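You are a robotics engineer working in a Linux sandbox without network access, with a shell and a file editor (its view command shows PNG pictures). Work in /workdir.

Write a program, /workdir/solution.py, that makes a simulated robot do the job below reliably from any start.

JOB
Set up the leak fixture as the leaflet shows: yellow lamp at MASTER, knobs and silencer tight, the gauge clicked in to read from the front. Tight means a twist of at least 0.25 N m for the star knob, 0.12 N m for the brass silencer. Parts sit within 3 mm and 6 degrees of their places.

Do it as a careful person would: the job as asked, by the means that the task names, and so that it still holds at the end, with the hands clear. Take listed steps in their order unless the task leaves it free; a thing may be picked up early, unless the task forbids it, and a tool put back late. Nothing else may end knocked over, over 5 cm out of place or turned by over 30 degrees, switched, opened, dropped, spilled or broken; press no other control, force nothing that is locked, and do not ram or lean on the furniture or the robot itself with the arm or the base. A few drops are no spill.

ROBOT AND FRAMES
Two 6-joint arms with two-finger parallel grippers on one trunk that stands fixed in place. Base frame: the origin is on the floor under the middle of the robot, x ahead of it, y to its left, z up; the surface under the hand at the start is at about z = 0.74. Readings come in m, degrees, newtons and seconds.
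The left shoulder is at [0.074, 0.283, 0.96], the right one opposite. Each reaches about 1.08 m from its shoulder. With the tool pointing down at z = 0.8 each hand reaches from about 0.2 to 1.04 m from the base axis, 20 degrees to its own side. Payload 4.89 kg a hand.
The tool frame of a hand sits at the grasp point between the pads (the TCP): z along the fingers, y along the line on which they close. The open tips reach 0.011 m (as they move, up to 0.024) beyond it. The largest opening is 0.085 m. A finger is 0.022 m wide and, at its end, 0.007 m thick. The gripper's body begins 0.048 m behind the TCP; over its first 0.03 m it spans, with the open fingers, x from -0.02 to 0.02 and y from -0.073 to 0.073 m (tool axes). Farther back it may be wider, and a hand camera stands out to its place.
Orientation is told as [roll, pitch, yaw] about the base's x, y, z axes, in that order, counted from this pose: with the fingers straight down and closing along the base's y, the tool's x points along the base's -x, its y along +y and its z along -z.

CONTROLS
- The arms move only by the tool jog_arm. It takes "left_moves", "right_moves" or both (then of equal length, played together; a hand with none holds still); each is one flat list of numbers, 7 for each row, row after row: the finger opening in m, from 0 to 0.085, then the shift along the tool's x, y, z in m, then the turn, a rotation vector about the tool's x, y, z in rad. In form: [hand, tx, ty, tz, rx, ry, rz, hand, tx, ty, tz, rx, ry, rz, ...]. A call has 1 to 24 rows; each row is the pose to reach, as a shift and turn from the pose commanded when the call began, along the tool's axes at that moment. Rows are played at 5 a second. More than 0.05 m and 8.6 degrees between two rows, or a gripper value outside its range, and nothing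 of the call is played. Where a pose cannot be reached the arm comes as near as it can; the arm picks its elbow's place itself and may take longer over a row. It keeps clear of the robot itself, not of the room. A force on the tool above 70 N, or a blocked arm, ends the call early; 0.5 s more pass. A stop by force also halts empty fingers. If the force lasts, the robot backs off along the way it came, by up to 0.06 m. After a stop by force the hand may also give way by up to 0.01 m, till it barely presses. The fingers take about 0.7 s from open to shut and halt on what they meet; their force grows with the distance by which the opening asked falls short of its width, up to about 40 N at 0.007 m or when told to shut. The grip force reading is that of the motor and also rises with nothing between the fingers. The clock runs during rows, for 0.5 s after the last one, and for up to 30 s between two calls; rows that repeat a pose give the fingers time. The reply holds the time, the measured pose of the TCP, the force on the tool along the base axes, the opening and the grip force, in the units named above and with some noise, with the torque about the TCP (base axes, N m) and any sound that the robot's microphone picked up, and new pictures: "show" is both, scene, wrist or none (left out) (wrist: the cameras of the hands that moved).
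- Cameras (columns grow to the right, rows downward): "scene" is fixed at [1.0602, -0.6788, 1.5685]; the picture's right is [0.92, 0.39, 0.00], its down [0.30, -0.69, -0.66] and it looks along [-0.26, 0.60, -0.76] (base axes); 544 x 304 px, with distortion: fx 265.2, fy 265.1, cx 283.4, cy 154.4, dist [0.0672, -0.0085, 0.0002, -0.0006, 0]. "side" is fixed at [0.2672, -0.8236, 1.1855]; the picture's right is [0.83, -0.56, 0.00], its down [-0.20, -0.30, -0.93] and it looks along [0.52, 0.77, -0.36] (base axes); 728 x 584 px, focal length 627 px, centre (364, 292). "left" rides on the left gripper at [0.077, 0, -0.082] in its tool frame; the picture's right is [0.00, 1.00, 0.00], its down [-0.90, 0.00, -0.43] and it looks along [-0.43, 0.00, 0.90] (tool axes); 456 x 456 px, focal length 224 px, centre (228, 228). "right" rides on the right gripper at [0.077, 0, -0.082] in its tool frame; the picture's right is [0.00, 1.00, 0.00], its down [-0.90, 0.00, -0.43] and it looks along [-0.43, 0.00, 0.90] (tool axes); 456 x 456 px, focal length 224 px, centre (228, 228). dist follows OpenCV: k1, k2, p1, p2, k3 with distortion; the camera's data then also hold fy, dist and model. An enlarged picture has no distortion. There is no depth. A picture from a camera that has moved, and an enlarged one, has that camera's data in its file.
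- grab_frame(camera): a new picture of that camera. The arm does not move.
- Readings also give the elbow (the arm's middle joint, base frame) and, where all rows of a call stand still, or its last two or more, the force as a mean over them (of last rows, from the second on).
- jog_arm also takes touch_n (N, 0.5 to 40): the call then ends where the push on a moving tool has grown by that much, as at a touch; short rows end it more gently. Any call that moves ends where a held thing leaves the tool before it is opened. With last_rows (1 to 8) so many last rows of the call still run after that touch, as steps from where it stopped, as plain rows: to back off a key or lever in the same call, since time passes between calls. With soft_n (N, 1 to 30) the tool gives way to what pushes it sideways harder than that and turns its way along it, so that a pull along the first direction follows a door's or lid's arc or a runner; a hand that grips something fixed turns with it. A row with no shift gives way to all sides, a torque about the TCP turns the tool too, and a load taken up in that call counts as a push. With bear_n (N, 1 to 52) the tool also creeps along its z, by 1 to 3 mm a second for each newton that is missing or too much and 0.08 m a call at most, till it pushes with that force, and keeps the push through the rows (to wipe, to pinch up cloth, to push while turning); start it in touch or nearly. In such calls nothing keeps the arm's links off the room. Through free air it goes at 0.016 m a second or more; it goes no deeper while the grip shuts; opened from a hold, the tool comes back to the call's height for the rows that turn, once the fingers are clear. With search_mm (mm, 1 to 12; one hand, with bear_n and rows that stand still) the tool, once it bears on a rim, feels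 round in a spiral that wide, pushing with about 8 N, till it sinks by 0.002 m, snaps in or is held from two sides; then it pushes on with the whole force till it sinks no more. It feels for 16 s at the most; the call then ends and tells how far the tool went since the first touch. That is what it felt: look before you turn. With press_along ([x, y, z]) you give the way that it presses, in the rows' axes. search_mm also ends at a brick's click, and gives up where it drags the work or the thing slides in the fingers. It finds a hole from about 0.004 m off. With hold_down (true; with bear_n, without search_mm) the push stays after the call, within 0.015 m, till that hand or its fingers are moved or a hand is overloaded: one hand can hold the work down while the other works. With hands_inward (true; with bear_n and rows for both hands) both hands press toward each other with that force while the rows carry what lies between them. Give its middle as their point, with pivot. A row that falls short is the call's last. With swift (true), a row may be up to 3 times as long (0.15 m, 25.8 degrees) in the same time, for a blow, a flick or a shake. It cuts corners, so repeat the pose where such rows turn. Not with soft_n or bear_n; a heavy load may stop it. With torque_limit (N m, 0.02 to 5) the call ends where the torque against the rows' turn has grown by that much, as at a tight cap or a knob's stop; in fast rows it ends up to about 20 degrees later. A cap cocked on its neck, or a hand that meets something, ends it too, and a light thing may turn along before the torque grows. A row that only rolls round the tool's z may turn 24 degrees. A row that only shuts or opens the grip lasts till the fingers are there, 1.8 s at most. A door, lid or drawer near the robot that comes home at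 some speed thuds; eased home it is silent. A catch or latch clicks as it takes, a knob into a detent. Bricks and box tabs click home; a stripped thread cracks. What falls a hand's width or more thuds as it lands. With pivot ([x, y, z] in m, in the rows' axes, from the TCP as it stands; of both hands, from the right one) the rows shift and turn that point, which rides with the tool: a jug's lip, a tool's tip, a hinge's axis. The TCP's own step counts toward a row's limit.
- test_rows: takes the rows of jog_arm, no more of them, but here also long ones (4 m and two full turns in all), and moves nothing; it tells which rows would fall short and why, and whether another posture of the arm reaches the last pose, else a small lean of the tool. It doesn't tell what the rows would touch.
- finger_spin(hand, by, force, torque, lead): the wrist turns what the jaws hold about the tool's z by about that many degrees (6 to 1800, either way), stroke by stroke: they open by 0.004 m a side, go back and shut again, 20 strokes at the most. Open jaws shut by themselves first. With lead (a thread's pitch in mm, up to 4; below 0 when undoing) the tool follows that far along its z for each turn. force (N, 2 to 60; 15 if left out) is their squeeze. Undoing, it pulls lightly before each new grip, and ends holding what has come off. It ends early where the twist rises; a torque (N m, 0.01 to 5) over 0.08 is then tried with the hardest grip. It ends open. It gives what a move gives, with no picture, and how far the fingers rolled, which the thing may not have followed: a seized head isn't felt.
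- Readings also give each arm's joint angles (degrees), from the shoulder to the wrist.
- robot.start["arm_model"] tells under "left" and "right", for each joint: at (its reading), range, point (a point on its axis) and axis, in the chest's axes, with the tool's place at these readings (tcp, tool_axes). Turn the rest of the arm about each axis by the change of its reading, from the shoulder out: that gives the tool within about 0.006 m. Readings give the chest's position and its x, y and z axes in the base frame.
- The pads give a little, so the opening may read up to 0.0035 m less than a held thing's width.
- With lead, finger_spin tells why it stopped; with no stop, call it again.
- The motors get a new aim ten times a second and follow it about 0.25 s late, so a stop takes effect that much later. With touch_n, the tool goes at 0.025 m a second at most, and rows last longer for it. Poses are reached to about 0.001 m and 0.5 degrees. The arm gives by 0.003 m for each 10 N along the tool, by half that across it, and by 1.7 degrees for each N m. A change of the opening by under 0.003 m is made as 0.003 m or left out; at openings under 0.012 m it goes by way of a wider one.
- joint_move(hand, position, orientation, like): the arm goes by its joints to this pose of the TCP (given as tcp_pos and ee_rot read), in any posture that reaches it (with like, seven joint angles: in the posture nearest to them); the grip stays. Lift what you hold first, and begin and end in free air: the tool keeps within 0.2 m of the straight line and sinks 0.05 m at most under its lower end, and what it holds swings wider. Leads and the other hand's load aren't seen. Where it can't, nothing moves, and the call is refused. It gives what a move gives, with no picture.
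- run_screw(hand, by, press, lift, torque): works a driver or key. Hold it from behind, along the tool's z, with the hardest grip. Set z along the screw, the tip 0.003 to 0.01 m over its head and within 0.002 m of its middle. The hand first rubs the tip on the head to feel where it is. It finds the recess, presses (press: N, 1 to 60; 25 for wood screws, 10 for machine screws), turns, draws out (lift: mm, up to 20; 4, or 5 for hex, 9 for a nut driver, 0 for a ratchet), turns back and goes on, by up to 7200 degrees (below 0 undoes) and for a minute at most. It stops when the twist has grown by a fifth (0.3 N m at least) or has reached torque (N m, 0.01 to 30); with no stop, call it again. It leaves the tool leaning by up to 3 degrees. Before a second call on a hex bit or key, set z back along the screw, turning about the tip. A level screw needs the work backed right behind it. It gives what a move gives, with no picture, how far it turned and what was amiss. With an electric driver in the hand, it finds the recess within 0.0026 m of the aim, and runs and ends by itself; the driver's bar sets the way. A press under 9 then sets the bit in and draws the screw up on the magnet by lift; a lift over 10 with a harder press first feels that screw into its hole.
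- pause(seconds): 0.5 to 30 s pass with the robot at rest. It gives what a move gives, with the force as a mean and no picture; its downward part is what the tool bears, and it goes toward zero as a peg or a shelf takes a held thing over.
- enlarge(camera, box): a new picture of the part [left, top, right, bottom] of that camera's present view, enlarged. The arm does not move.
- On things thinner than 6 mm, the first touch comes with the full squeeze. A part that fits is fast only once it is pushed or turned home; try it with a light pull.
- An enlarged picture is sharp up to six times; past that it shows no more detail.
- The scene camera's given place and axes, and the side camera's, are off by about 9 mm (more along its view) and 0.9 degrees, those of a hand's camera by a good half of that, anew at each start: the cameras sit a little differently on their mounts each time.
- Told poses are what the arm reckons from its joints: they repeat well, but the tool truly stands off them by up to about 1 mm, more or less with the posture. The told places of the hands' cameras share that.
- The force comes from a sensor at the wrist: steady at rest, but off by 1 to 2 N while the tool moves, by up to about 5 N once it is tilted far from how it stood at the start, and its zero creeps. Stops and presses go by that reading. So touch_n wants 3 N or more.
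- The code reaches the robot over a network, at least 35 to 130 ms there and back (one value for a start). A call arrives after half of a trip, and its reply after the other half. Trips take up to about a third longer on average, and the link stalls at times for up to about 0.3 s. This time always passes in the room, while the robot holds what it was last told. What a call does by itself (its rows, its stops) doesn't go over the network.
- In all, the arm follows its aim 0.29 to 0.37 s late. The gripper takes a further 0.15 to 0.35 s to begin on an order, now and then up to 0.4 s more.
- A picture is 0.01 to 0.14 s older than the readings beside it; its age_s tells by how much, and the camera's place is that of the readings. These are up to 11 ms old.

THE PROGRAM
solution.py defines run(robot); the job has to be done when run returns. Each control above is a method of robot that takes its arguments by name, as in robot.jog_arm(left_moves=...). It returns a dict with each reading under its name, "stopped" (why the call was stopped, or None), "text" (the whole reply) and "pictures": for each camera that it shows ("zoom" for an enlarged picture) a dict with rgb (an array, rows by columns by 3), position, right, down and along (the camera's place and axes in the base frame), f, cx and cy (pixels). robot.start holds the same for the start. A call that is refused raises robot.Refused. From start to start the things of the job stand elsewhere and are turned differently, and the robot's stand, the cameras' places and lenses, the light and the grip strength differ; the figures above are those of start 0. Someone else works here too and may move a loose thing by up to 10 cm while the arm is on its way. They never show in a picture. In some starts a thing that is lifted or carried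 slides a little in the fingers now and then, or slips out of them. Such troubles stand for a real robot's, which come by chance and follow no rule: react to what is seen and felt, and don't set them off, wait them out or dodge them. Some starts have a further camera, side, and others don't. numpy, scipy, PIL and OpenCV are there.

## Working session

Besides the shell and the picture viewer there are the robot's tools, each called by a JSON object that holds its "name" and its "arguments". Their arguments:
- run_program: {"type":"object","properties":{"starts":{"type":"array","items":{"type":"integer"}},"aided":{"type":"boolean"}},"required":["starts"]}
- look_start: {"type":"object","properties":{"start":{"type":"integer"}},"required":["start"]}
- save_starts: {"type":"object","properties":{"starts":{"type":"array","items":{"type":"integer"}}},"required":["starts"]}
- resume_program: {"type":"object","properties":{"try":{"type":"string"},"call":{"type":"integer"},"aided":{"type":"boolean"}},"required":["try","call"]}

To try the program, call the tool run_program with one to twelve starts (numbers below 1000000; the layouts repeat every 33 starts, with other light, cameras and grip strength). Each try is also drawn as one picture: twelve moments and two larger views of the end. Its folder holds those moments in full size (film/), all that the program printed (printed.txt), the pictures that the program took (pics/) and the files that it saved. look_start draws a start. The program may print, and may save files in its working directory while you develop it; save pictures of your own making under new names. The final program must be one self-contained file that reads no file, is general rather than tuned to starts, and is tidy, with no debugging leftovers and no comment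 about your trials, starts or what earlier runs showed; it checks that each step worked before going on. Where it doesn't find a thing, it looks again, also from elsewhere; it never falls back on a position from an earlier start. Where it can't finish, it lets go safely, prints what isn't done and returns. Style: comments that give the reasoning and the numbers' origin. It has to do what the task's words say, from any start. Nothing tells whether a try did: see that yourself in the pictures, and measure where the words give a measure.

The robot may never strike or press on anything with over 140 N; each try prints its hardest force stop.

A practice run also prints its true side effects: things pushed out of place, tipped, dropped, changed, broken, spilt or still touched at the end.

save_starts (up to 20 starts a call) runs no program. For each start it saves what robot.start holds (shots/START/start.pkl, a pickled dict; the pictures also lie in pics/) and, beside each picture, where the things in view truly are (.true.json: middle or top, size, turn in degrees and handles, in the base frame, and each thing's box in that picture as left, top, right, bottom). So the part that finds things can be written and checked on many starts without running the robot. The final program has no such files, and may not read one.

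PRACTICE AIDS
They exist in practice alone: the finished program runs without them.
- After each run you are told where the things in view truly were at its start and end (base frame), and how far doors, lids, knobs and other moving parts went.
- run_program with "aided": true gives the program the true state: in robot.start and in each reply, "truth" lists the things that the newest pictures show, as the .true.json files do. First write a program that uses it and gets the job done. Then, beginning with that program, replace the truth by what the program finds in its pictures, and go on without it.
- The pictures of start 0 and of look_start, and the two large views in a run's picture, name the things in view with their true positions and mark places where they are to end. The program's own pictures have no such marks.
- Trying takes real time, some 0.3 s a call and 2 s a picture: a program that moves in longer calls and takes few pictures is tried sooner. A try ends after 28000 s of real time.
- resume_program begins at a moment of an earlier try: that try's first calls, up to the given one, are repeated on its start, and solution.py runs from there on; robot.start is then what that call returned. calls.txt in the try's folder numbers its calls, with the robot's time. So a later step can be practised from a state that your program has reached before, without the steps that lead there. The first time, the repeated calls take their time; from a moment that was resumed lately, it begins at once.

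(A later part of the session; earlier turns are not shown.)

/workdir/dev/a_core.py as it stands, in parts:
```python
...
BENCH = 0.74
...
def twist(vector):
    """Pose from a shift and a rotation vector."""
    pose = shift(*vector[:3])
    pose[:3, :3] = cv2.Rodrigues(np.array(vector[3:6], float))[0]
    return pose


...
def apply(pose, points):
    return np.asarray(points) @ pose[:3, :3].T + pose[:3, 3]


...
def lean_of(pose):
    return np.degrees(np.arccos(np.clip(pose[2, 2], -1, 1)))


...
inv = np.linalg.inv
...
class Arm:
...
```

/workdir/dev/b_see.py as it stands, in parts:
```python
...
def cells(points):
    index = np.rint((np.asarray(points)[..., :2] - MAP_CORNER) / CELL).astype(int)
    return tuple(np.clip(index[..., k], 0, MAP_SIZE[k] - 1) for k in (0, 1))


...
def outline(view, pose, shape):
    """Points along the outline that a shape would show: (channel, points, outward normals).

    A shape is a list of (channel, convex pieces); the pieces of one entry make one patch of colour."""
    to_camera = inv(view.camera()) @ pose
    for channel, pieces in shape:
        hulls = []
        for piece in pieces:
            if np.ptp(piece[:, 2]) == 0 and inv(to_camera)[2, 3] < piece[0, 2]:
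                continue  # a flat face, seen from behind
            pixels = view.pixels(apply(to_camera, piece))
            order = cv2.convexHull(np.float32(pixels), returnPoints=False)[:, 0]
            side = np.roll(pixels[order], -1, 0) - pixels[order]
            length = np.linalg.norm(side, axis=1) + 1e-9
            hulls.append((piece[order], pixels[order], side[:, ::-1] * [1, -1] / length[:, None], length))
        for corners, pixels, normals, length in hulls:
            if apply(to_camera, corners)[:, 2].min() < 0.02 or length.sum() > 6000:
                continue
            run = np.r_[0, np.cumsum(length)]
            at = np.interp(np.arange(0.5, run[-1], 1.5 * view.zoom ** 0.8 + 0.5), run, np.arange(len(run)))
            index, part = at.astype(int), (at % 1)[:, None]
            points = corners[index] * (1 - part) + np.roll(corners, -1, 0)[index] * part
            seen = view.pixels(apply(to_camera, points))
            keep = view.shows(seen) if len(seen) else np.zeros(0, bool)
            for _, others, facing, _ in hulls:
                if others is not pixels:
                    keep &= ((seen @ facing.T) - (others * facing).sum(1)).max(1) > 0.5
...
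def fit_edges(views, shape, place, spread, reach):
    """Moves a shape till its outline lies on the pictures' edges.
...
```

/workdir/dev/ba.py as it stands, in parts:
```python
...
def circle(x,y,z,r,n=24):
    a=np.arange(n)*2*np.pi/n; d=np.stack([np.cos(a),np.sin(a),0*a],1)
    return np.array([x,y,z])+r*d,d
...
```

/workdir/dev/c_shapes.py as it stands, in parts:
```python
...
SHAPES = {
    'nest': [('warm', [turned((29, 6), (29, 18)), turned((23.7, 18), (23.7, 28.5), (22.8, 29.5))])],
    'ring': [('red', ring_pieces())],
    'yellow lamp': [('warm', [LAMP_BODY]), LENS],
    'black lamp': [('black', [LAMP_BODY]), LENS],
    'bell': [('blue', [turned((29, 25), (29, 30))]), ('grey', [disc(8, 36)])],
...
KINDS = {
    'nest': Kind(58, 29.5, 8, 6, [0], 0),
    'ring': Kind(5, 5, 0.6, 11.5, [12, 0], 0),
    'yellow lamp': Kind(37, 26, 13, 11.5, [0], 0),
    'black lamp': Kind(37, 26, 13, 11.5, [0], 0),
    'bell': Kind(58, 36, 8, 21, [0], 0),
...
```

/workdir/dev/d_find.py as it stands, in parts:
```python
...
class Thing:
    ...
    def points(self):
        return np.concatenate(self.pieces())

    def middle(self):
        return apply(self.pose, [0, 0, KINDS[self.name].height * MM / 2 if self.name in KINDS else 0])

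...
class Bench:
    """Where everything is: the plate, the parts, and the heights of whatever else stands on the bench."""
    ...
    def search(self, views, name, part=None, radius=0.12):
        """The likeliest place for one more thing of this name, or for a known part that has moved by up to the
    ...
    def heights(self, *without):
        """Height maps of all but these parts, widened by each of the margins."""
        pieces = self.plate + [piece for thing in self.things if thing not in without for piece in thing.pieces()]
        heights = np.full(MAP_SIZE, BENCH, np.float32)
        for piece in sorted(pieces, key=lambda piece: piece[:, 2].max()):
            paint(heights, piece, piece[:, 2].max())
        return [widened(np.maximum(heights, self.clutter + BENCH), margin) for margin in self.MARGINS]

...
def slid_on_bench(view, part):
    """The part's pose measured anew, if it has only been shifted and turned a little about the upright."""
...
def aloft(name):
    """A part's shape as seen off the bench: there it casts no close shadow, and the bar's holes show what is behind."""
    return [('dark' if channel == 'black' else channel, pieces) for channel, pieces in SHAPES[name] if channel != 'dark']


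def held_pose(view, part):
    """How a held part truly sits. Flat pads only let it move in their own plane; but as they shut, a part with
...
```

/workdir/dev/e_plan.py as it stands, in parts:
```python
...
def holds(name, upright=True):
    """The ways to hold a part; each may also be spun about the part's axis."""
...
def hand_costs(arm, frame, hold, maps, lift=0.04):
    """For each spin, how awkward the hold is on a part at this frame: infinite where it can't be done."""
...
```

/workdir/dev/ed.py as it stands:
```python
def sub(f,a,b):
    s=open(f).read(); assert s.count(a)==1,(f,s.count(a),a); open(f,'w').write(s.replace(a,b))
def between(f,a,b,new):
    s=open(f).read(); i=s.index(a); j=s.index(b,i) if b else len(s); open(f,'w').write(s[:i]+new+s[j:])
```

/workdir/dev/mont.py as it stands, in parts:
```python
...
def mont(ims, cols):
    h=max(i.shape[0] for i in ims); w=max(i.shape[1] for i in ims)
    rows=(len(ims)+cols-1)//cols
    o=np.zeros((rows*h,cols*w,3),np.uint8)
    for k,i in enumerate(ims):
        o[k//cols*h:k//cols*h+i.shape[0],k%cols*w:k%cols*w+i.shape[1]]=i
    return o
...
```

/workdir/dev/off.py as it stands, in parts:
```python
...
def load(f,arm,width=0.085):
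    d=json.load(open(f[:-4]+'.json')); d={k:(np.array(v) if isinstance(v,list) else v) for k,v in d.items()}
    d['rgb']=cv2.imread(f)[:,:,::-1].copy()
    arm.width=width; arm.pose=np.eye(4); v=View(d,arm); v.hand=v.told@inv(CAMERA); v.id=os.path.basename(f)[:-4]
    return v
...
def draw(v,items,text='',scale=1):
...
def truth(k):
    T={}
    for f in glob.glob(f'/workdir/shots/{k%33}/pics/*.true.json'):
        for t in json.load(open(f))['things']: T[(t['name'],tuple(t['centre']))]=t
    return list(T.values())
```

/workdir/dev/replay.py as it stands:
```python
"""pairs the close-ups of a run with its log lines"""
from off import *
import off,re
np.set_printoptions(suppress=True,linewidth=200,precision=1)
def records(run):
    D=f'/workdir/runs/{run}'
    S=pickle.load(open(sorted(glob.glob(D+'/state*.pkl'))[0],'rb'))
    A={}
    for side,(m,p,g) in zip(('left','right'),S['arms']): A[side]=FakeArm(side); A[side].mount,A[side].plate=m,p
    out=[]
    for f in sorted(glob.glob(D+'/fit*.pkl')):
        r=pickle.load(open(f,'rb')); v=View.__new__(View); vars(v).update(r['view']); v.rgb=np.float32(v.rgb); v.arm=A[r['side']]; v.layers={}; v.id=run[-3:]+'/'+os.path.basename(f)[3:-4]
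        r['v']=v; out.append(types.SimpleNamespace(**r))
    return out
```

```bash
cd /workdir; cat > dev/odd <<'E'
#!/bin/bash
# the unusual lines of runs
for r in "$@"; do echo "#### $r"; python3 - $r <<'P'
import sys,re
for l in open(sys.argv[1]+'/printed.txt'):
    l=l.rstrip(); w=l.split()
    show=False
    if not l.startswith(('[','   [','STATE')): show=True
    if re.search(r'\] (moved|hunt|holds|plate|turning|creep|pull False)',l): show=True
    if 'heard=' in l and 'heard=None' not in l and 'heard=snap' not in l: show=True
    if l.startswith('   [') and not re.search('changed by as much|stop= heard|torque grew',l): show=True
    m=re.search(r'\] in hand .*\] ([\d.]+) ([\d.]+) ([\d.]+) ',l)
    if m and (float(m[2])<.45 or float(m[3])>1.5) and ' ring ' not in l: show=True
    m=re.search(r'truth-believed \[(.*)\] yaw \S+ tilt (\d+)',l)
    if m and ' inspect ' not in l and (max(abs(float(x)) for x in m[1].split())>2.6 or int(m[2])>2) and ' ring ' not in l: show=True
    if m and ' inspect ' in l and (max(abs(float(x)) for x in m[1].split())>12 or int(m[2])>2): show=True
    m=re.search(r'\] (inspect|hover) .* ([\d.]+) (\||$)',l)
    if m and float(m[2])<.65: show=True
    m=re.search(r'\] check .*\] ([\d.]+) (\S+) ([\d.]+)',l)
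    if m and (float(m[1])<.6 or float(m[3])>2): show=True
    m=re.search(r'\] pressed (\S+)',l)
    if m and abs(float(m[1]))>1.5: show=True
    if re.search(r'\] leg .* True',l): show=True
    if show: print(l[:200])
P
done
E
chmod +x dev/odd; dev/odd runs/017_*
```

```text
#### runs/017_start0
[29.7] plate left [ 0.8901 -0.0503  0.7623] -0.02 [-4.  -8.4  7.1 -2.3  0.4 -3.9] 1.25 0.72
[59.9] plate right [ 0.8901 -0.0508  0.7616] -0.09 [ 1.2 -3.1  3.8 -4.5  4.5 -2. ] 1.35 0.62
[443.6] in hand bar [-0.  -0.1 -1.2] 0.64 0.75 3.36 | truth-believed [0.4 0.4 0.1] yaw -90.0 tilt 1
[445.9] in hand bar [-0.   0.8  0.6] 0.87 0.72 3.88 | truth-believed [ 0.1 -0.2  1.7] yaw -90.0 tilt 0
   [462.2] right p=[890.7 -50.9 842.2] w=28.0 gf=39.8 F=[-2.24  2.19  4.54] M=[0.   0.05 0.02] stop=stopped in row 4 (right hand): it sank and bears again, or is held from two sides; the com heard=Non
[506.7] check knob [-0.6  0.6  6.8] [-0.4  0.6 17.1] 0.90 0 5.12 | truth-believed [-0.3  0.8  6.4] yaw -73.0 tilt 0
[543.6] check knob [-0.1  0.8  7.1] [-0.5  0.3 19. ] 0.89 0 3.63 | truth-believed [0.1 0.8 6.4] yaw -131.0 tilt 0
[594.7] inspect silencer [0.912 0.176 0.754] [0.9281 0.1777 0.751 ] 161.14 90.00 0.82 | truth-believed [ -2.   9. -22.] yaw 162.0 tilt 90
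silencer: there is no room to grip it
[603.7] inspect silencer [0.9281 0.1777 0.751 ] [0.9283 0.1782 0.751 ] 161.55 90.00 0.93 | truth-believed [-0.1  1.2  0. ] yaw 162.0 tilt 90
silencer: there is no room to grip it
[610.6] inspect silencer [0.9283 0.1782 0.751 ] [0.9281 0.1781 0.751 ] 161.72 90.00 0.98 | truth-believed [-0.3  0.8  0. ] yaw 162.0 tilt 90
silencer: there is no room to grip it
[617.3] inspect silencer [0.9281 0.1781 0.751 ] [0.9282 0.1781 0.751 ] 161.62 90.00 0.97 | truth-believed [-0.1  0.9  0. ] yaw 162.0 tilt 90
silencer: there is no room to grip it
[624.1] inspect silencer [0.9282 0.1781 0.751 ] [0.9281 0.1782 0.751 ] 161.67 90.00 0.94 | truth-believed [-0.2  0.9  0. ] yaw 162.0 tilt 90
silencer: there is no room to grip it
[631.2] inspect silencer [0.9281 0.1782 0.751 ] [0.9284 0.1783 0.751 ] 161.64 90.00 0.95 | truth-believed [-0.   0.9  0. ] yaw 162.0 tilt 90
silencer: there is no room to grip it
Stopped: the silencer could not be fitted. Not done: silencer
#### runs/017_start2
[30.2] plate left [ 0.8904 -0.0496  0.7623] -0.10 [-5.1 -1.5  2.9 -0.6  5.8 -2.7] 1.25 0.81
[59.5] plate right [ 0.89   -0.0495  0.7624] 0.02 [ 1.6  0.5 12.3 -6.9 -5.1 -1.3] 1.30 0.84
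[134.8] in hand nest [ 0.5  0.4 -0.8] 3.61 0.71 1.71 | truth-believed [ 0.  -0.6  0.1] yaw 82.0 tilt 1
[137.0] in hand nest [-0.5 -0.5  0.8] 2.47 0.97 1.32 | truth-believed [-0.8 -0.5  0.7] yaw 82.0 tilt 4
[289.6] check black lamp [-1.1 -0.7  0.6] [0.1 1.3 0. ] 0.59 0 1.15 | truth-believed [ 0.  -0.5 -0.4] yaw 178.0 tilt 0
[391.5] in hand bar [ 0.  -0.7  0.1] 2.04 0.00 4.91 | truth-believed [0.  0.7 0.2] yaw 90.0 tilt 0
[438.8] check knob [0.5 0.  5.1] [ 0.1 -0.   0.6] 0.92 0 4.39 | truth-believed [ 0.1 -0.5  5.6] yaw -89.0 tilt 0
[473.7] check knob [ 0.1 -0.1  5.5] [ 0.  -0.2 30. ] 0.93 0 3.03 | truth-believed [-0.  -0.5  5.6] yaw -120.0 tilt 0
[501.4] in hand gauge [ 0.1  0.5 -1.8] 0.88 0.51 1.87 | truth-believed [ 0.7  2.9 -0.1] yaw -90.0 tilt 1
   [514.7] left p=[889.6 123.5 815. ] w=41.5 gf=34.8 F=[-1.85  0.07  6.02] M=[-0.03  0.    0.  ] stop=stopped in row 4 (left hand): it sank and bears again, or is held from two sides; the comm heard=N
[529.3] leg 13.02 left -2.29 0.00 True
[580.1] in hand silencer [-0.3  0.6 -0.2] 0.63 0.34 0.49 | truth-believed [-0.2 -0.1  0.4] yaw -18.0 tilt 0
[594.8] check silencer [-0.1  0.3  2.3] [-0.9  0.6 40.7] 0.76 0 1.82 | truth-believed [-0.  -0.5  3.6] yaw -78.0 tilt 0
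The fixture is set up.
#### runs/017_start3
[30.2] plate left [0.9406 0.0008 0.7625] 0.13 [ 5.3 -0.4  8.3  5.1  6.2  4.4] 1.14 0.80
[59.8] plate right [ 0.94   -0.0001  0.7623] -0.02 [-1.  -3.2 -2.7  2.8  2.  10.2] 1.35 0.88
[423.6] in hand bar [-0.   0.   0.7] 0.56 0.42 0.33 | truth-believed [-0.   1.1  0.1] yaw 91.0 tilt 0
[459.7] check bar [ 0.8 -1.6 -1.3] [2.7 0.  0. ] 0.78 0 2.15 | truth-believed [ 1.   0.1 -0.3] yaw 90.0 tilt 0
[464.5] leg 14.60 right -8.23 0.00 True
[532.1] check knob [-1.1  0.2  6.3] [ 0.5  0.4 54.8] 0.93 0 3.80 | truth-believed [-0.3 -0.8  5.5] yaw -95.0 tilt 0
[558.5] in hand knob [ 1.5  1.6 -0.1] 0.92 0.58 1.62 | truth-believed [1.1 0.6 1.2] yaw -18.0 tilt 0
[575.6] check knob [-0.3 -0.2  5.8] [-0.3  0.4 11.2] 0.90 0 3.78 | truth-believed [-0.   0.1  5.7] yaw -79.0 tilt 0
[642.9] leg 15.69 left -3.31 0.00 True
[694.5] in hand silencer [-0.1  0.3 -0.4] 0.89 0.36 0.19 | truth-believed [ 0.3 -0.3  0.1] yaw -49.0 tilt 1
[709.6] check silencer [0.5 0.4 1.5] [-1.   1.7 11.4] 0.74 0 2.57 | truth-believed [0.  0.1 3.7] yaw -109.0 tilt 0
The fixture is set up.
#### runs/017_start4
[31.6] plate left [0.8904 0.0507 0.7615] 0.06 [-4.2  0.7 -8.7 -6.5  0.7 -2.8] 1.26 0.67
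[61.9] plate right [0.8903 0.0495 0.762 ] -0.01 [  0.   -3.7   2.4  -3.7 -10.6   2.3] 1.34 0.69
   [164.5] left p=[ 737.1 -245.8  802.7] w=0.0 gf=33.7 F=[ 0.8  0.6 -0.7] M=[-0.1   0.02 -0.07] stop=stopped in row 3 (left hand): the held thing left the tool; the commanded pose is now the  heard=No
[164.5] holds 0.00 5.00 33.70
ring: it slipped out of the fingers
[166.7] holds 0.00 5.00 33.50
   [366.9] left p=[853.8 458.1 879.2] w=2.4 gf=1.3 F=[ 0.4  0.6 -0.5] M=[-0.09  0.04  0.  ] stop=stopped in row 8 (left hand): the held thing left the tool; the commanded pose is now the  heard=thud
bell: stopped in row 8 (left hand): the held thing left the tool; the commanded pose is now the measured one
[369.7] holds 0.00 58.00 34.00
[376.6] moved bell [0.8536 0.4584 0.74  ] [0.836 0.546 0.74 ] 0.00 1.04
[469.0] in hand bar [-0.  -1.4 -5.5] 0.93 0.52 3.81 | truth-believed [ 0.2 -0.4 -3.9] yaw -89.0 tilt 0
   [485.7] left p=[890.3  51.6 845.9] w=28.1 gf=42.1 F=[-2.47 -1.74  4.47] M=[-0.11  0.02  0.06] stop=stopped in row 4 (left hand): it sank and bears again, or is held from two sides; the comm heard=N
[502.9] leg 12.20 right 5.90 0.00 True
[571.6] check knob [-0.8 -0.5  6.8] [-0.   0.4 -6. ] 0.89 0 3.39 | truth-believed [-0.2 -0.7  6.5] yaw -96.0 tilt 0
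   [598.4] right p=[ 850.5 -165.3  884.8] w=0.0 gf=34.3 F=[-0.3 -0.6  0.4] M=[ 0.08 -0.03  0.01] stop=stopped in row 10 (right hand): the held thing left the tool; the commanded pose is now th heard=t
knob: stopped in row 10 (right hand): the held thing left the tool; the commanded pose is now the measured one
[600.4] holds 0.00 37.00 34.00
[608.1] moved knob [ 0.8512 -0.1649  0.74  ] [ 0.82  -0.238  0.74 ] 0.00 1.03
[644.0] check knob [-0.4  0.6  6.4] [0.1 0.3 6.2] 0.95 0 4.05 | truth-believed [-0.3  0.5  6. ] yaw -84.0 tilt 0
[732.0] leg 13.21 left 113.17 0.00 True
[812.0] check silencer [ 0.9  0.2 -0.4] [-3.2  1.6 44.8] 0.73 0 2.32 | truth-believed [-0.3  0.5  4. ] yaw 167.0 tilt 0
The fixture is set up.
```

```bash
cd /workdir/dev && cat >> replay.py <<'E'
def state(run,n):
    S=pickle.load(open(f'/workdir/runs/{run}/state{n}.pkl','rb')); arms=[]
    for side,(m,p,g) in zip(('left','right'),S['arms']):
        a=Arm.__new__(Arm); a.side=side; a.sign=1 if side=='left' else -1; a.base=np.array([.06,.42*a.sign,.96]); a.mount,a.plate,a.grip=m,p,g; arms.append(a)
    b=Bench.__new__(Bench); vars(b).update(S['bench']); b.things=[]
    for n,p,l in S['things']: b.things.append(Thing(n,p)); b.things[-1].loose=l
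    return b,arms
def mapimg(h,sc=2):
    return cv2.resize(cv2.applyColorMap(np.uint8(np.clip((h-BENCH)*2500,0,255)),cv2.COLORMAP_TURBO)[::-1,::-1],None,fx=sc,fy=sc,interpolation=cv2.INTER_NEAREST)
E
cat > t19.py <<'E'
from replay import *
b,arms=state('017_start0',12)
R=records('017_start0'); r=R[-1]
part=[t for t in b.things if t.name=='silencer'][0]; part.pose=r.pose
maps=b.heights(part)
im=mapimg(maps[0],2)
for p in part.points():
    i,j=cells(p); cv2.circle(im,(int((719-j)*2),int((429-i)*2)),1,(255,255,255),-1)
v=draw(r.v,[(r.pose,SHAPES['silencer'])])
im[400:856,:456]=v
cv2.imwrite('/tmp/a.png',im)
for arm in arms:
    for h in holds('silencer',False):
        c=hand_costs(arm,part.pose,h,maps); print(arm.side,round(h.width*1000),round(180-lean_of(h.pose)),c.min().round(1),end=' | ')
E
python3 t19.py
```

```text
left 22 0 inf | left 22 10 inf | left 22 10 inf | left 22 20 inf | left 22 20 inf | left 22 30 inf | left 22 30 inf | left 22 40 inf | left 22 37 inf | left 22 45 inf | left 22 45 inf | left 22 53 inf | left 38 90 inf | left 38 90 inf | left 38 90 inf | right 22 0 inf | right 22 10 inf | right 22 10 inf | right 22 20 inf | right 22 20 inf | right 22 30 inf | right 22 30 inf | right 22 40 inf | right 22 37 inf | right 22 45 inf | right 22 45 inf | right 22 53 inf | right 38 90 inf | right 38 90 inf | right 38 90 inf | 
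```

View /tmp/a.png

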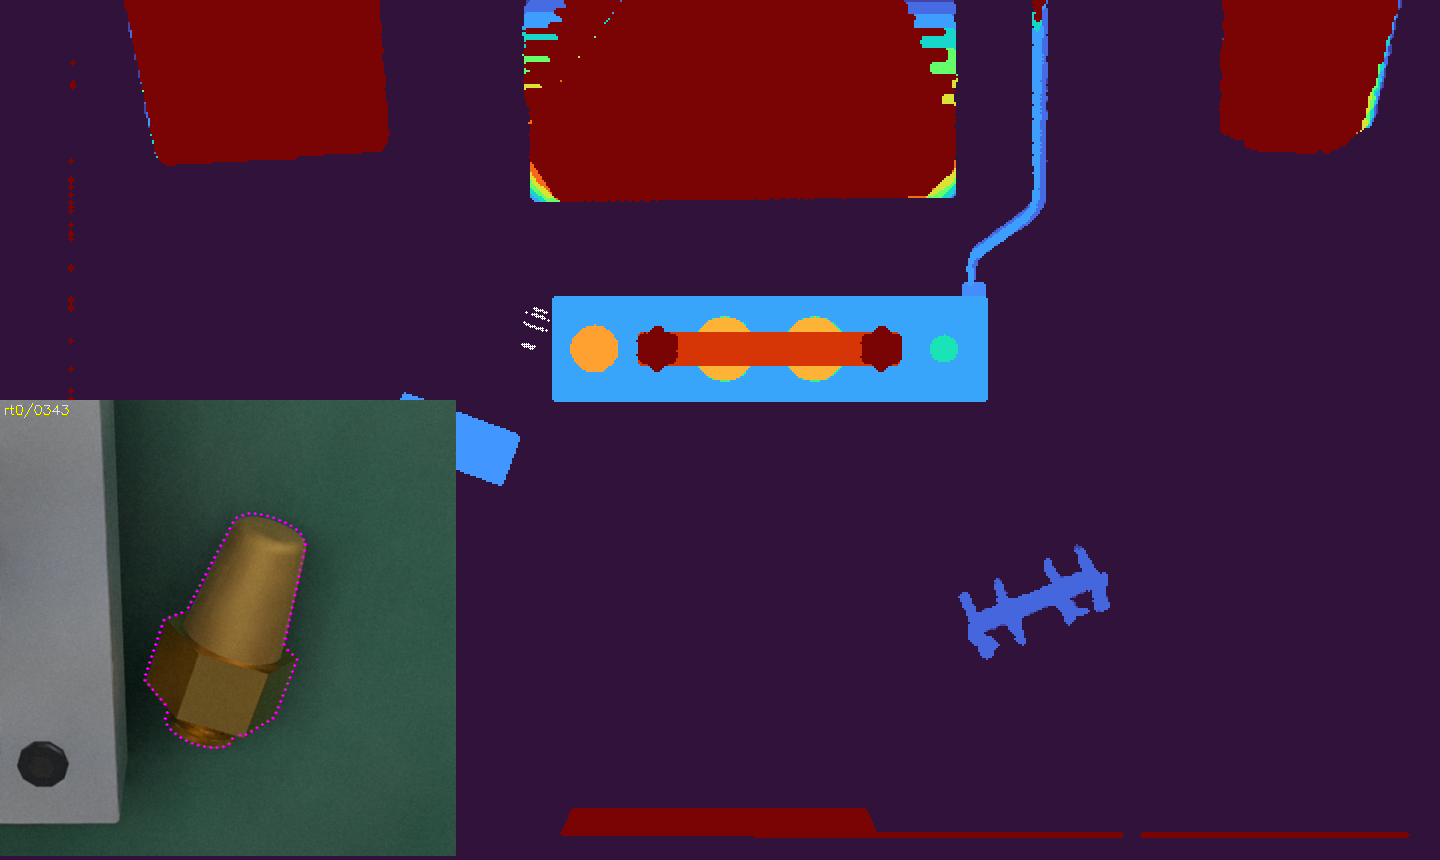

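```bash
cd /workdir/dev && cat > t20.py <<'E'
from replay import *
ims=[]
for run in sys.argv[1].split(','):
  for r in records(run):
    if r.what=='in hand' and r.name in sys.argv[2:]:
        part=Thing(r.name,r.pose); P,sh=held_pose(r.v,part)
        d=(Thing(r.name,P).middle()-part.middle())*1000
        print(r.v.id,r.name,d,round(lean_of(P),1),round(sh,2),'truth',(r.truth['centre']-part.middle())*1000,r.truth['tilt'])
        ims.append(draw(r.v,[(P,aloft(r.name))],f'{sh:.2f}'))
cv2.imwrite('/tmp/a.png',mont(ims[:16],4))
E
python3 t20.py 017_start0,017_start2,017_start3,017_start4 bar gauge silencer
```

```text
rt0/0231 bar [-0.  -0.1 -1.2] 0.6 0.75 truth [0.4 0.4 0.1] 1
rt0/0233 bar [-0.   0.8  0.6] 0.9 0.72 truth [ 0.1 -0.2  1.7] 0
rt0/0235 bar [-0.  -0.2  0.1] 0.1 0.65 truth [ 0.4 -1.3  1.1] 0
rt0/0303 gauge [ 0.4 -0.7 -1.1] 0.6 0.79 truth [ 0.1  0.4 -0.2] 0
rt2/0218 bar [ 0.  -0.7  0.1] 2.0 0.0 truth [0.  0.7 0.2] 0
rt2/0282 gauge [ 0.1  0.5 -1.8] 0.9 0.51 truth [ 0.7  2.9 -0.1] 1
rt2/0284 gauge [0.2 1.6 1.2] 1.0 0.46 truth [-0.3  2.2  1.4] 1
rt2/0307 silencer [-2.   0.9  2.3] 2.0 0.92 truth [-1.   0.7 -0.4] 0
rt2/0326 silencer [-0.3  0.6 -0.2] 0.6 0.34 truth [-0.2 -0.1  0.4] 0
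rt3/0225 bar [-0.   0.   0.7] 0.6 0.42 truth [-0.   1.1  0.1] 0
rt3/0316 gauge [ 0.2 -0.3 -1.2] 0.7 0.48 truth [-0.7  0.3 -1.2] 0
rt3/0339 silencer [-2.5  1.1  2.7] 3.0 0.57 truth [-1.   0.2 -0.3] 1
rt3/0357 silencer [-0.1  0.3 -0.4] 0.9 0.36 truth [ 0.3 -0.3  0.1] 1
rt4/0248 bar [-0.  -1.4 -5.5] 0.9 0.52 truth [ 0.2 -0.4 -3.9] 0
rt4/0250 bar [-0.  -0.3 -1.5] 0.2 0.45 truth [0.3 0.7 2.6] 1
rt4/0354 gauge [ 0.2 -0.5 -1.6] 1.0 0.74 truth [ 0.7  0.3 -1.3] 1
rt4/0396 silencer [-1.3  0.6  1.6] 1.0 0.6 truth [ 0.2  0.5 -0.4] 0
rt4/0414 silencer [ 0.1 -0.2 -0.6] 0.3 0.71 truth [-0.3 -0.9 -0.3] 0
```

View /tmp/a.png

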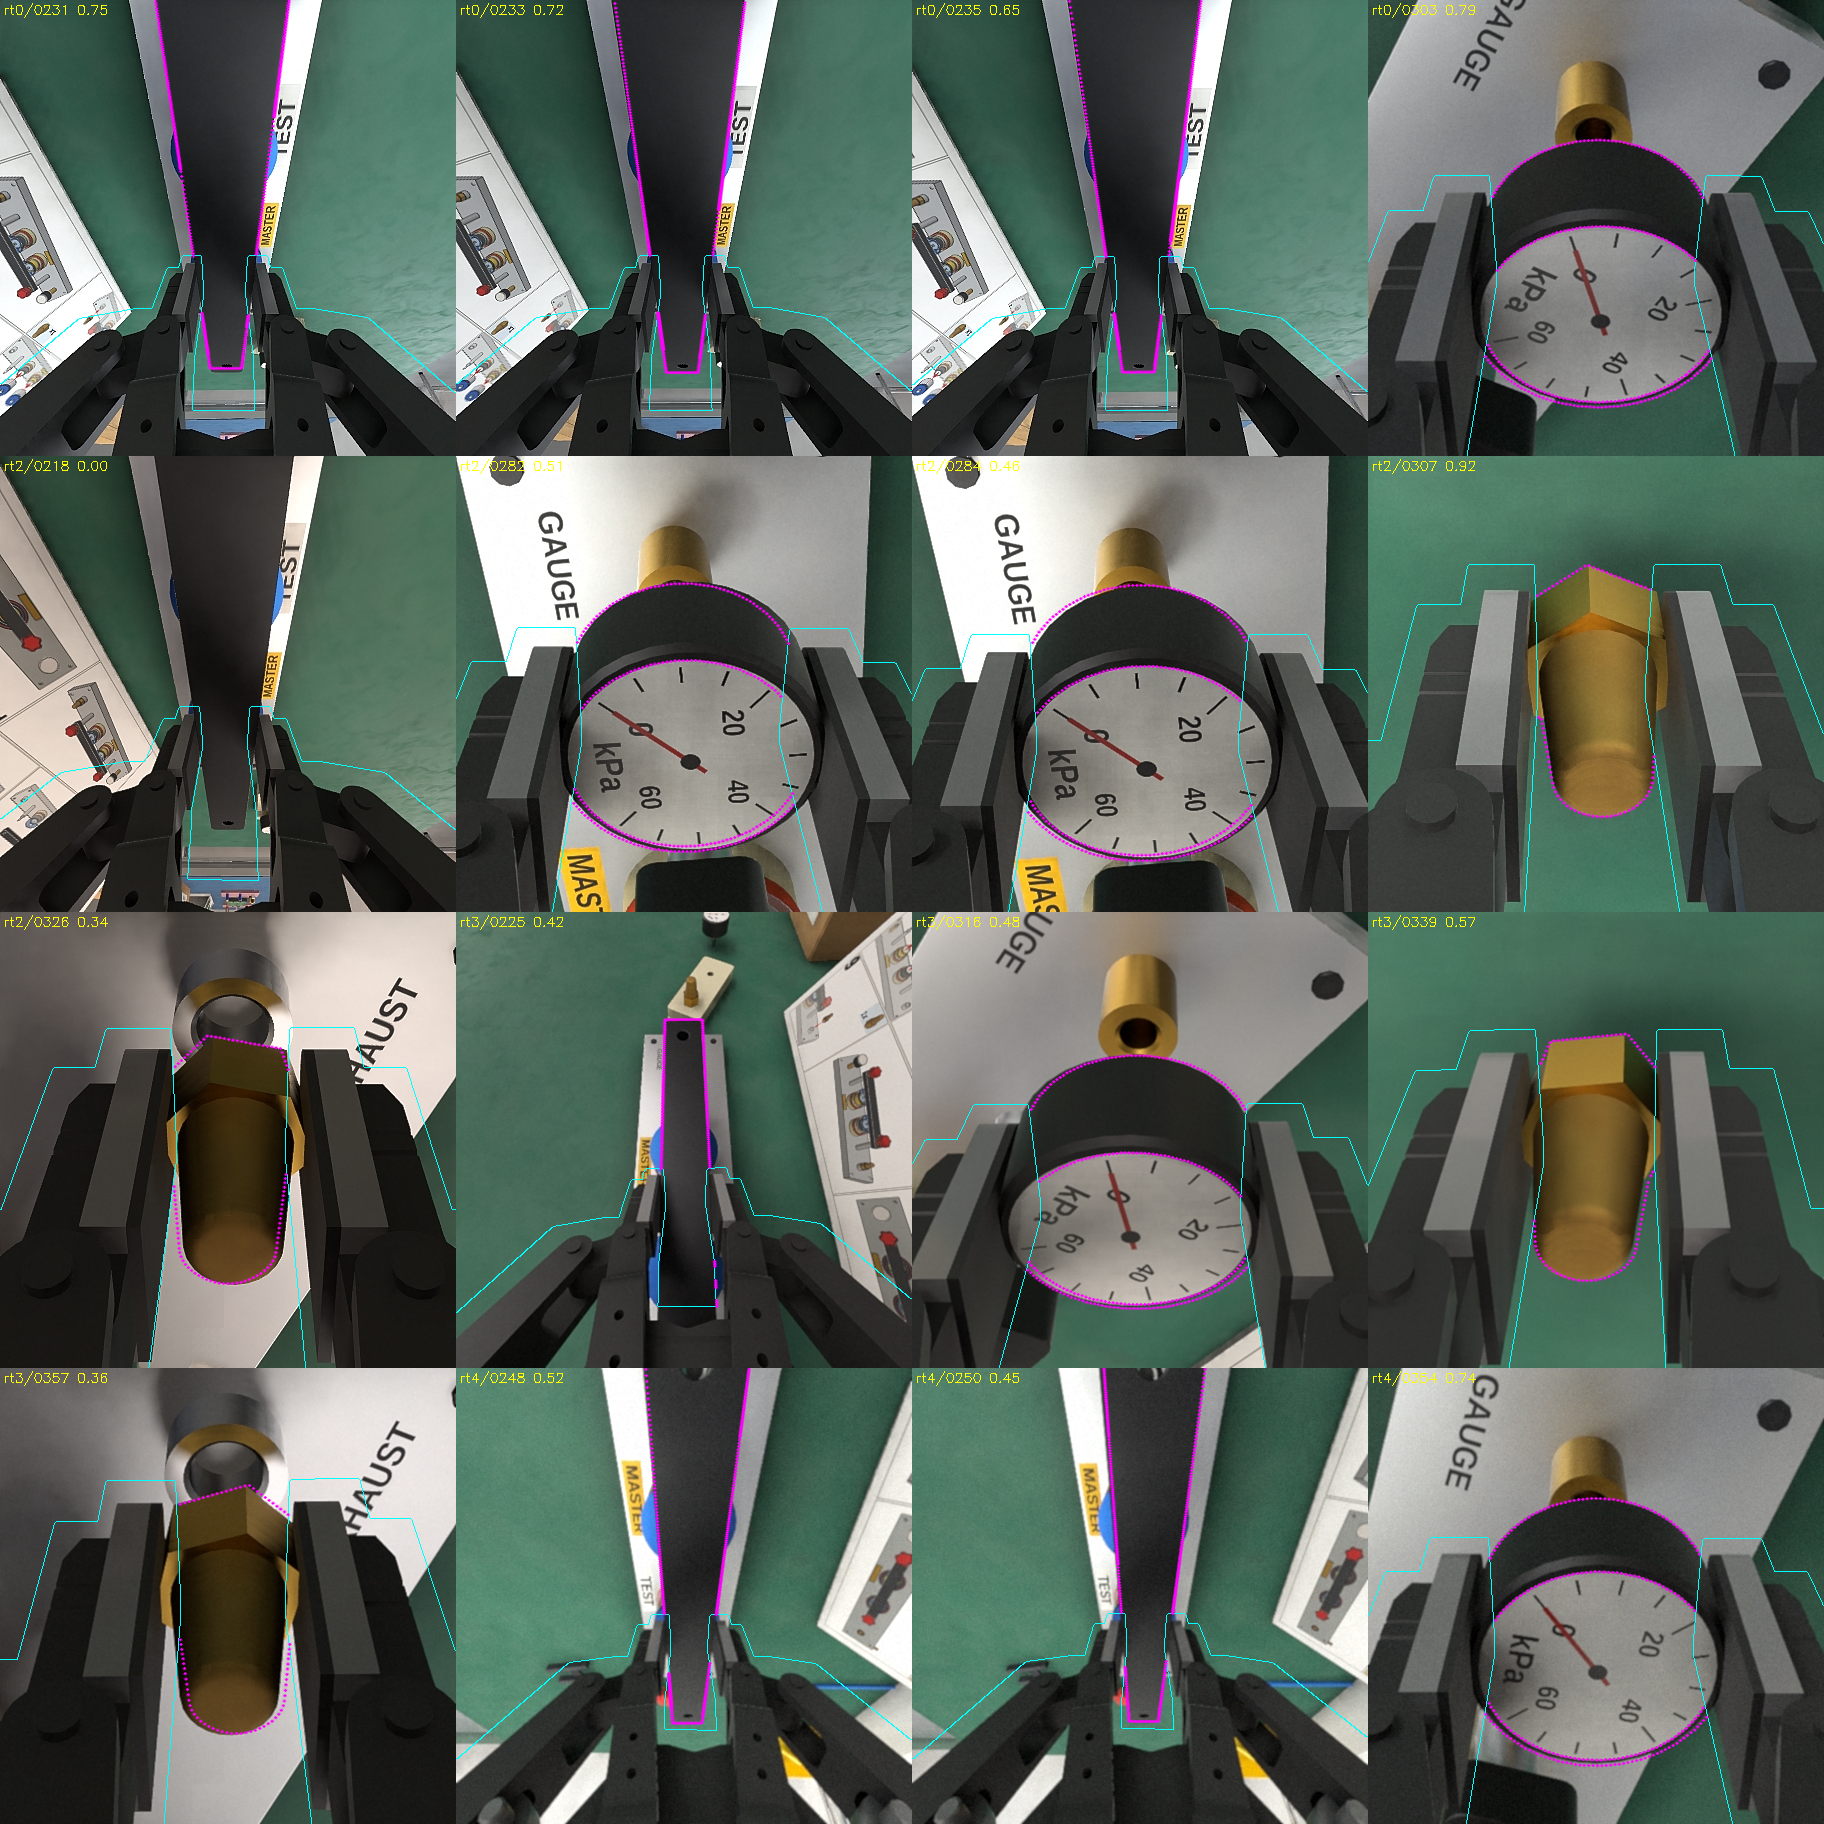

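```bash
cd /workdir/dev && python3 - <<'E'
from ed import *
sub('b_see.py','''            if np.ptp(piece[:, 2]) == 0 and inv(to_camera)[2, 3] < piece[0, 2]:
                continue  # a flat face, seen from behind
''','''            piece = piece[apply(to_camera, piece)[:, 2] > 0.03]
            if len(piece) < 3 or np.ptp(piece[:, 2]) == 0 and inv(to_camera)[2, 3] < piece[0, 2]:
                continue  # not in front of the camera, or a flat face seen from behind
''')
sub('b_see.py','''            if apply(to_camera, corners)[:, 2].min() < 0.02 or length.sum() > 6000:
                continue
''','''            if length.sum() > 20000:
                continue
''')
E
cat > t21.py <<'E'
from replay import *
RUNS=sys.argv[1].split(',')
def hp(view,part,sp):
    hand, part_in_hand = view.hand, inv(view.hand) @ part.pose
    def place(x): return hand @ twist([*x[:6]]) @ part_in_hand @ twist([0, 0, 0, 0, 0, x[6]])
    ring=part.name=='ring'
    x, share = fit_edges([view], aloft(part.name), place, [sp[0], .003 if ring else sp[1], sp[2], .1 if ring else sp[3], sp[4], sp[5], .2 if KINDS[part.name].corners==6 else 1e-5], 0.007)
    return place([*x[:6],0]),share
R=[]
for run in RUNS:
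    for r in records(run):
        if r.what=='hover': part=Thing(r.name,r.pose); off0=r.truth['centre']-Thing(r.name,slid_on_bench(r.v,part)[0]).middle()
        if r.what=='in hand': r.off=off0; R.append(r)
for sp in ([.002,1e-6,.004,1e-5,.05,1e-5],[.003,.0007,.003,1e-5,.05,1e-5],[.003,.0007,.003,.01,.05,.01],[.002,.0005,.002,1e-5,.02,1e-5]):
    print(sp); T={}
    for r in R:
        part=Thing(r.name,r.pose); P,sh=hp(r.v,part,sp)
        e=(Thing(r.name,P).middle()+r.off-r.truth['centre'])*1000; e0=(part.middle()+r.off-r.truth['centre'])*1000
        T.setdefault(r.name,[]).append([np.hypot(*e[:2]),abs(e[2]),abs(lean_of(P)-r.truth['tilt']),sh,np.hypot(*e0[:2]),abs(e0[2])])
    for n,t in T.items(): print('  %12s'%n,len(t),np.round(np.mean(t,0),2),np.max(t,0),'min share %.2f'%np.min(t,0)[3])
E
python3 t21.py 017_start0,017_start2,017_start3,017_start4
```

```text
[0.002, 1e-06, 0.004, 1e-05, 0.05, 1e-05]
          nest 9 [0.9 0.8 0.9 0.8 0.7 0.5] [2.2 2.1 2.6 1.  1.  1.4] min share 0.66
          ring 16 [0.9 0.4 0.3 1.  1.4 1.2] [2.4 1.  0.9 1.  3.7 2.8] min share 0.92
   yellow lamp 4 [0.9 0.2 0.5 0.7 0.7 0.4] [1.5 0.5 0.8 0.7 0.9 0.6] min share 0.52
    black lamp 4 [1.2 0.8 0.5 0.7 0.5 0.4] [2.1 1.1 0.8 0.9 0.9 0.8] min share 0.69
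          bell 8 [1.  0.7 0.3 0.9 0.9 0.4] [2.3 1.2 0.7 1.  2.  1.3] min share 0.69
           bar 7 [1.  1.5 0.8 0.5 0.8 1.4] [2.  4.  1.7 0.8 1.2 3.9] min share 0.39
          knob 11 [1.  0.9 0.8 0.8 0.8 0.5] [1.9 1.3 2.  0.8 2.2 1.2] min share 0.58
         gauge 5 [1.5 0.6 0.3 0.6 1.6 0.8] [3.3 1.7 0.7 0.8 3.7 1.4] min share 0.46
      silencer 6 [1.5 1.5 1.  0.6 0.7 0.3] [2.5 2.9 2.  0.9 1.4 0.4] min share 0.34
[0.003, 0.0007, 0.003, 1e-05, 0.05, 1e-05]
          nest 9 [0.6 0.4 0.7 1.  0.7 0.5] [1.3 0.8 1.5 1.  1.  1.4] min share 0.87
          ring 16 [0.9 0.4 0.3 1.  1.4 1.2] [2.2 1.  0.9 1.  3.7 2.8] min share 0.92
   yellow lamp 4 [0.8 0.3 0.5 0.8 0.7 0.4] [1.1 0.7 0.8 0.9 0.9 0.6] min share 0.67
    black lamp 4 [1.1 0.6 0.5 0.8 0.5 0.4] [1.6 0.9 0.8 0.9 0.9 0.8] min share 0.72
          bell 8 [0.8 0.5 0.3 1.  0.9 0.4] [1.4 1.1 0.8 1.  2.  1.3] min share 0.78
           bar 7 [0.8 1.  0.6 0.8 0.8 1.4] [1.5 1.8 1.1 0.9 1.2 3.9] min share 0.61
          knob 11 [0.8 0.5 0.8 0.8 0.8 0.5] [1.3 1.1 1.7 0.9 2.2 1.2] min share 0.80
         gauge 5 [1.1 0.3 0.5 0.8 1.6 0.8] [1.8 0.9 0.7 0.8 3.7 1.4] min share 0.73
      silencer 6 [1.  0.7 0.7 1.  0.7 0.3] [2.1 1.6 1.7 1.  1.4 0.4] min share 0.92
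[0.003, 0.0007, 0.003, 0.01, 0.05, 0.01]
          nest 9 [0.6 0.4 0.7 1.  0.7 0.5] [1.3 0.8 1.5 1.  1.  1.4] min share 0.86
          ring 16 [0.9 0.4 0.3 1.  1.4 1.2] [2.1 1.  0.9 1.  3.7 2.8] min share 0.91
   yellow lamp 4 [0.8 0.3 0.5 0.8 0.7 0.4] [1.1 0.6 0.8 0.9 0.9 0.6] min share 0.68
    black lamp 4 [1.1 0.6 0.5 0.8 0.5 0.4] [1.6 0.9 0.8 0.9 0.9 0.8] min share 0.73
          bell 8 [0.8 0.5 0.3 1.  0.9 0.4] [1.4 1.1 0.6 1.  2.  1.3] min share 0.80
           bar 7 [0.9 0.8 0.5 0.8 0.8 1.4] [1.4 3.1 0.9 0.9 1.2 3.9] min share 0.69
          knob 11 [0.8 0.5 0.8 0.8 0.8 0.5] [1.3 1.1 1.6 0.9 2.2 1.2] min share 0.81
         gauge 5 [1.  0.3 0.3 0.8 1.6 0.8] [1.6 0.8 0.7 0.8 3.7 1.4] min share 0.72
      silencer 6 [1.  0.7 0.7 1.  0.7 0.3] [2.1 1.6 1.6 1.  1.4 0.4] min share 0.92
[0.002, 0.0005, 0.002, 1e-05, 0.02, 1e-05]
          nest 9 [0.6 0.4 0.7 1.  0.7 0.5] [1.2 0.8 2.5 1.  1.  1.4] min share 0.87
          ring 16 [1.  0.4 0.3 1.  1.4 1.2] [2.5 1.  1.  1.  3.7 2.8] min share 0.92
   yellow lamp 4 [0.8 0.2 0.5 0.8 0.7 0.4] [1.1 0.4 0.8 0.9 0.9 0.6] min share 0.67
    black lamp 4 [1.  0.6 0.5 0.8 0.5 0.4] [1.5 0.9 0.7 0.9 0.9 0.8] min share 0.71
          bell 8 [0.8 0.5 0.3 1.  0.9 0.4] [1.4 1.1 0.8 1.  2.  1.3] min share 0.78
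           bar 7 [0.8 1.  0.6 0.7 0.8 1.4] [1.6 1.8 1.2 0.8 1.2 3.9] min share 0.63
          knob 11 [0.8 0.5 0.6 0.8 0.8 0.5] [1.6 0.9 1.  0.9 2.2 1.2] min share 0.78
         gauge 5 [1.1 0.3 0.5 0.8 1.6 0.8] [1.8 0.8 0.7 0.8 3.7 1.4] min share 0.72
      silencer 6 [0.9 0.5 0.5 1.  0.7 0.3] [1.5 0.9 0.9 1.  1.4 0.4] min share 0.92
```

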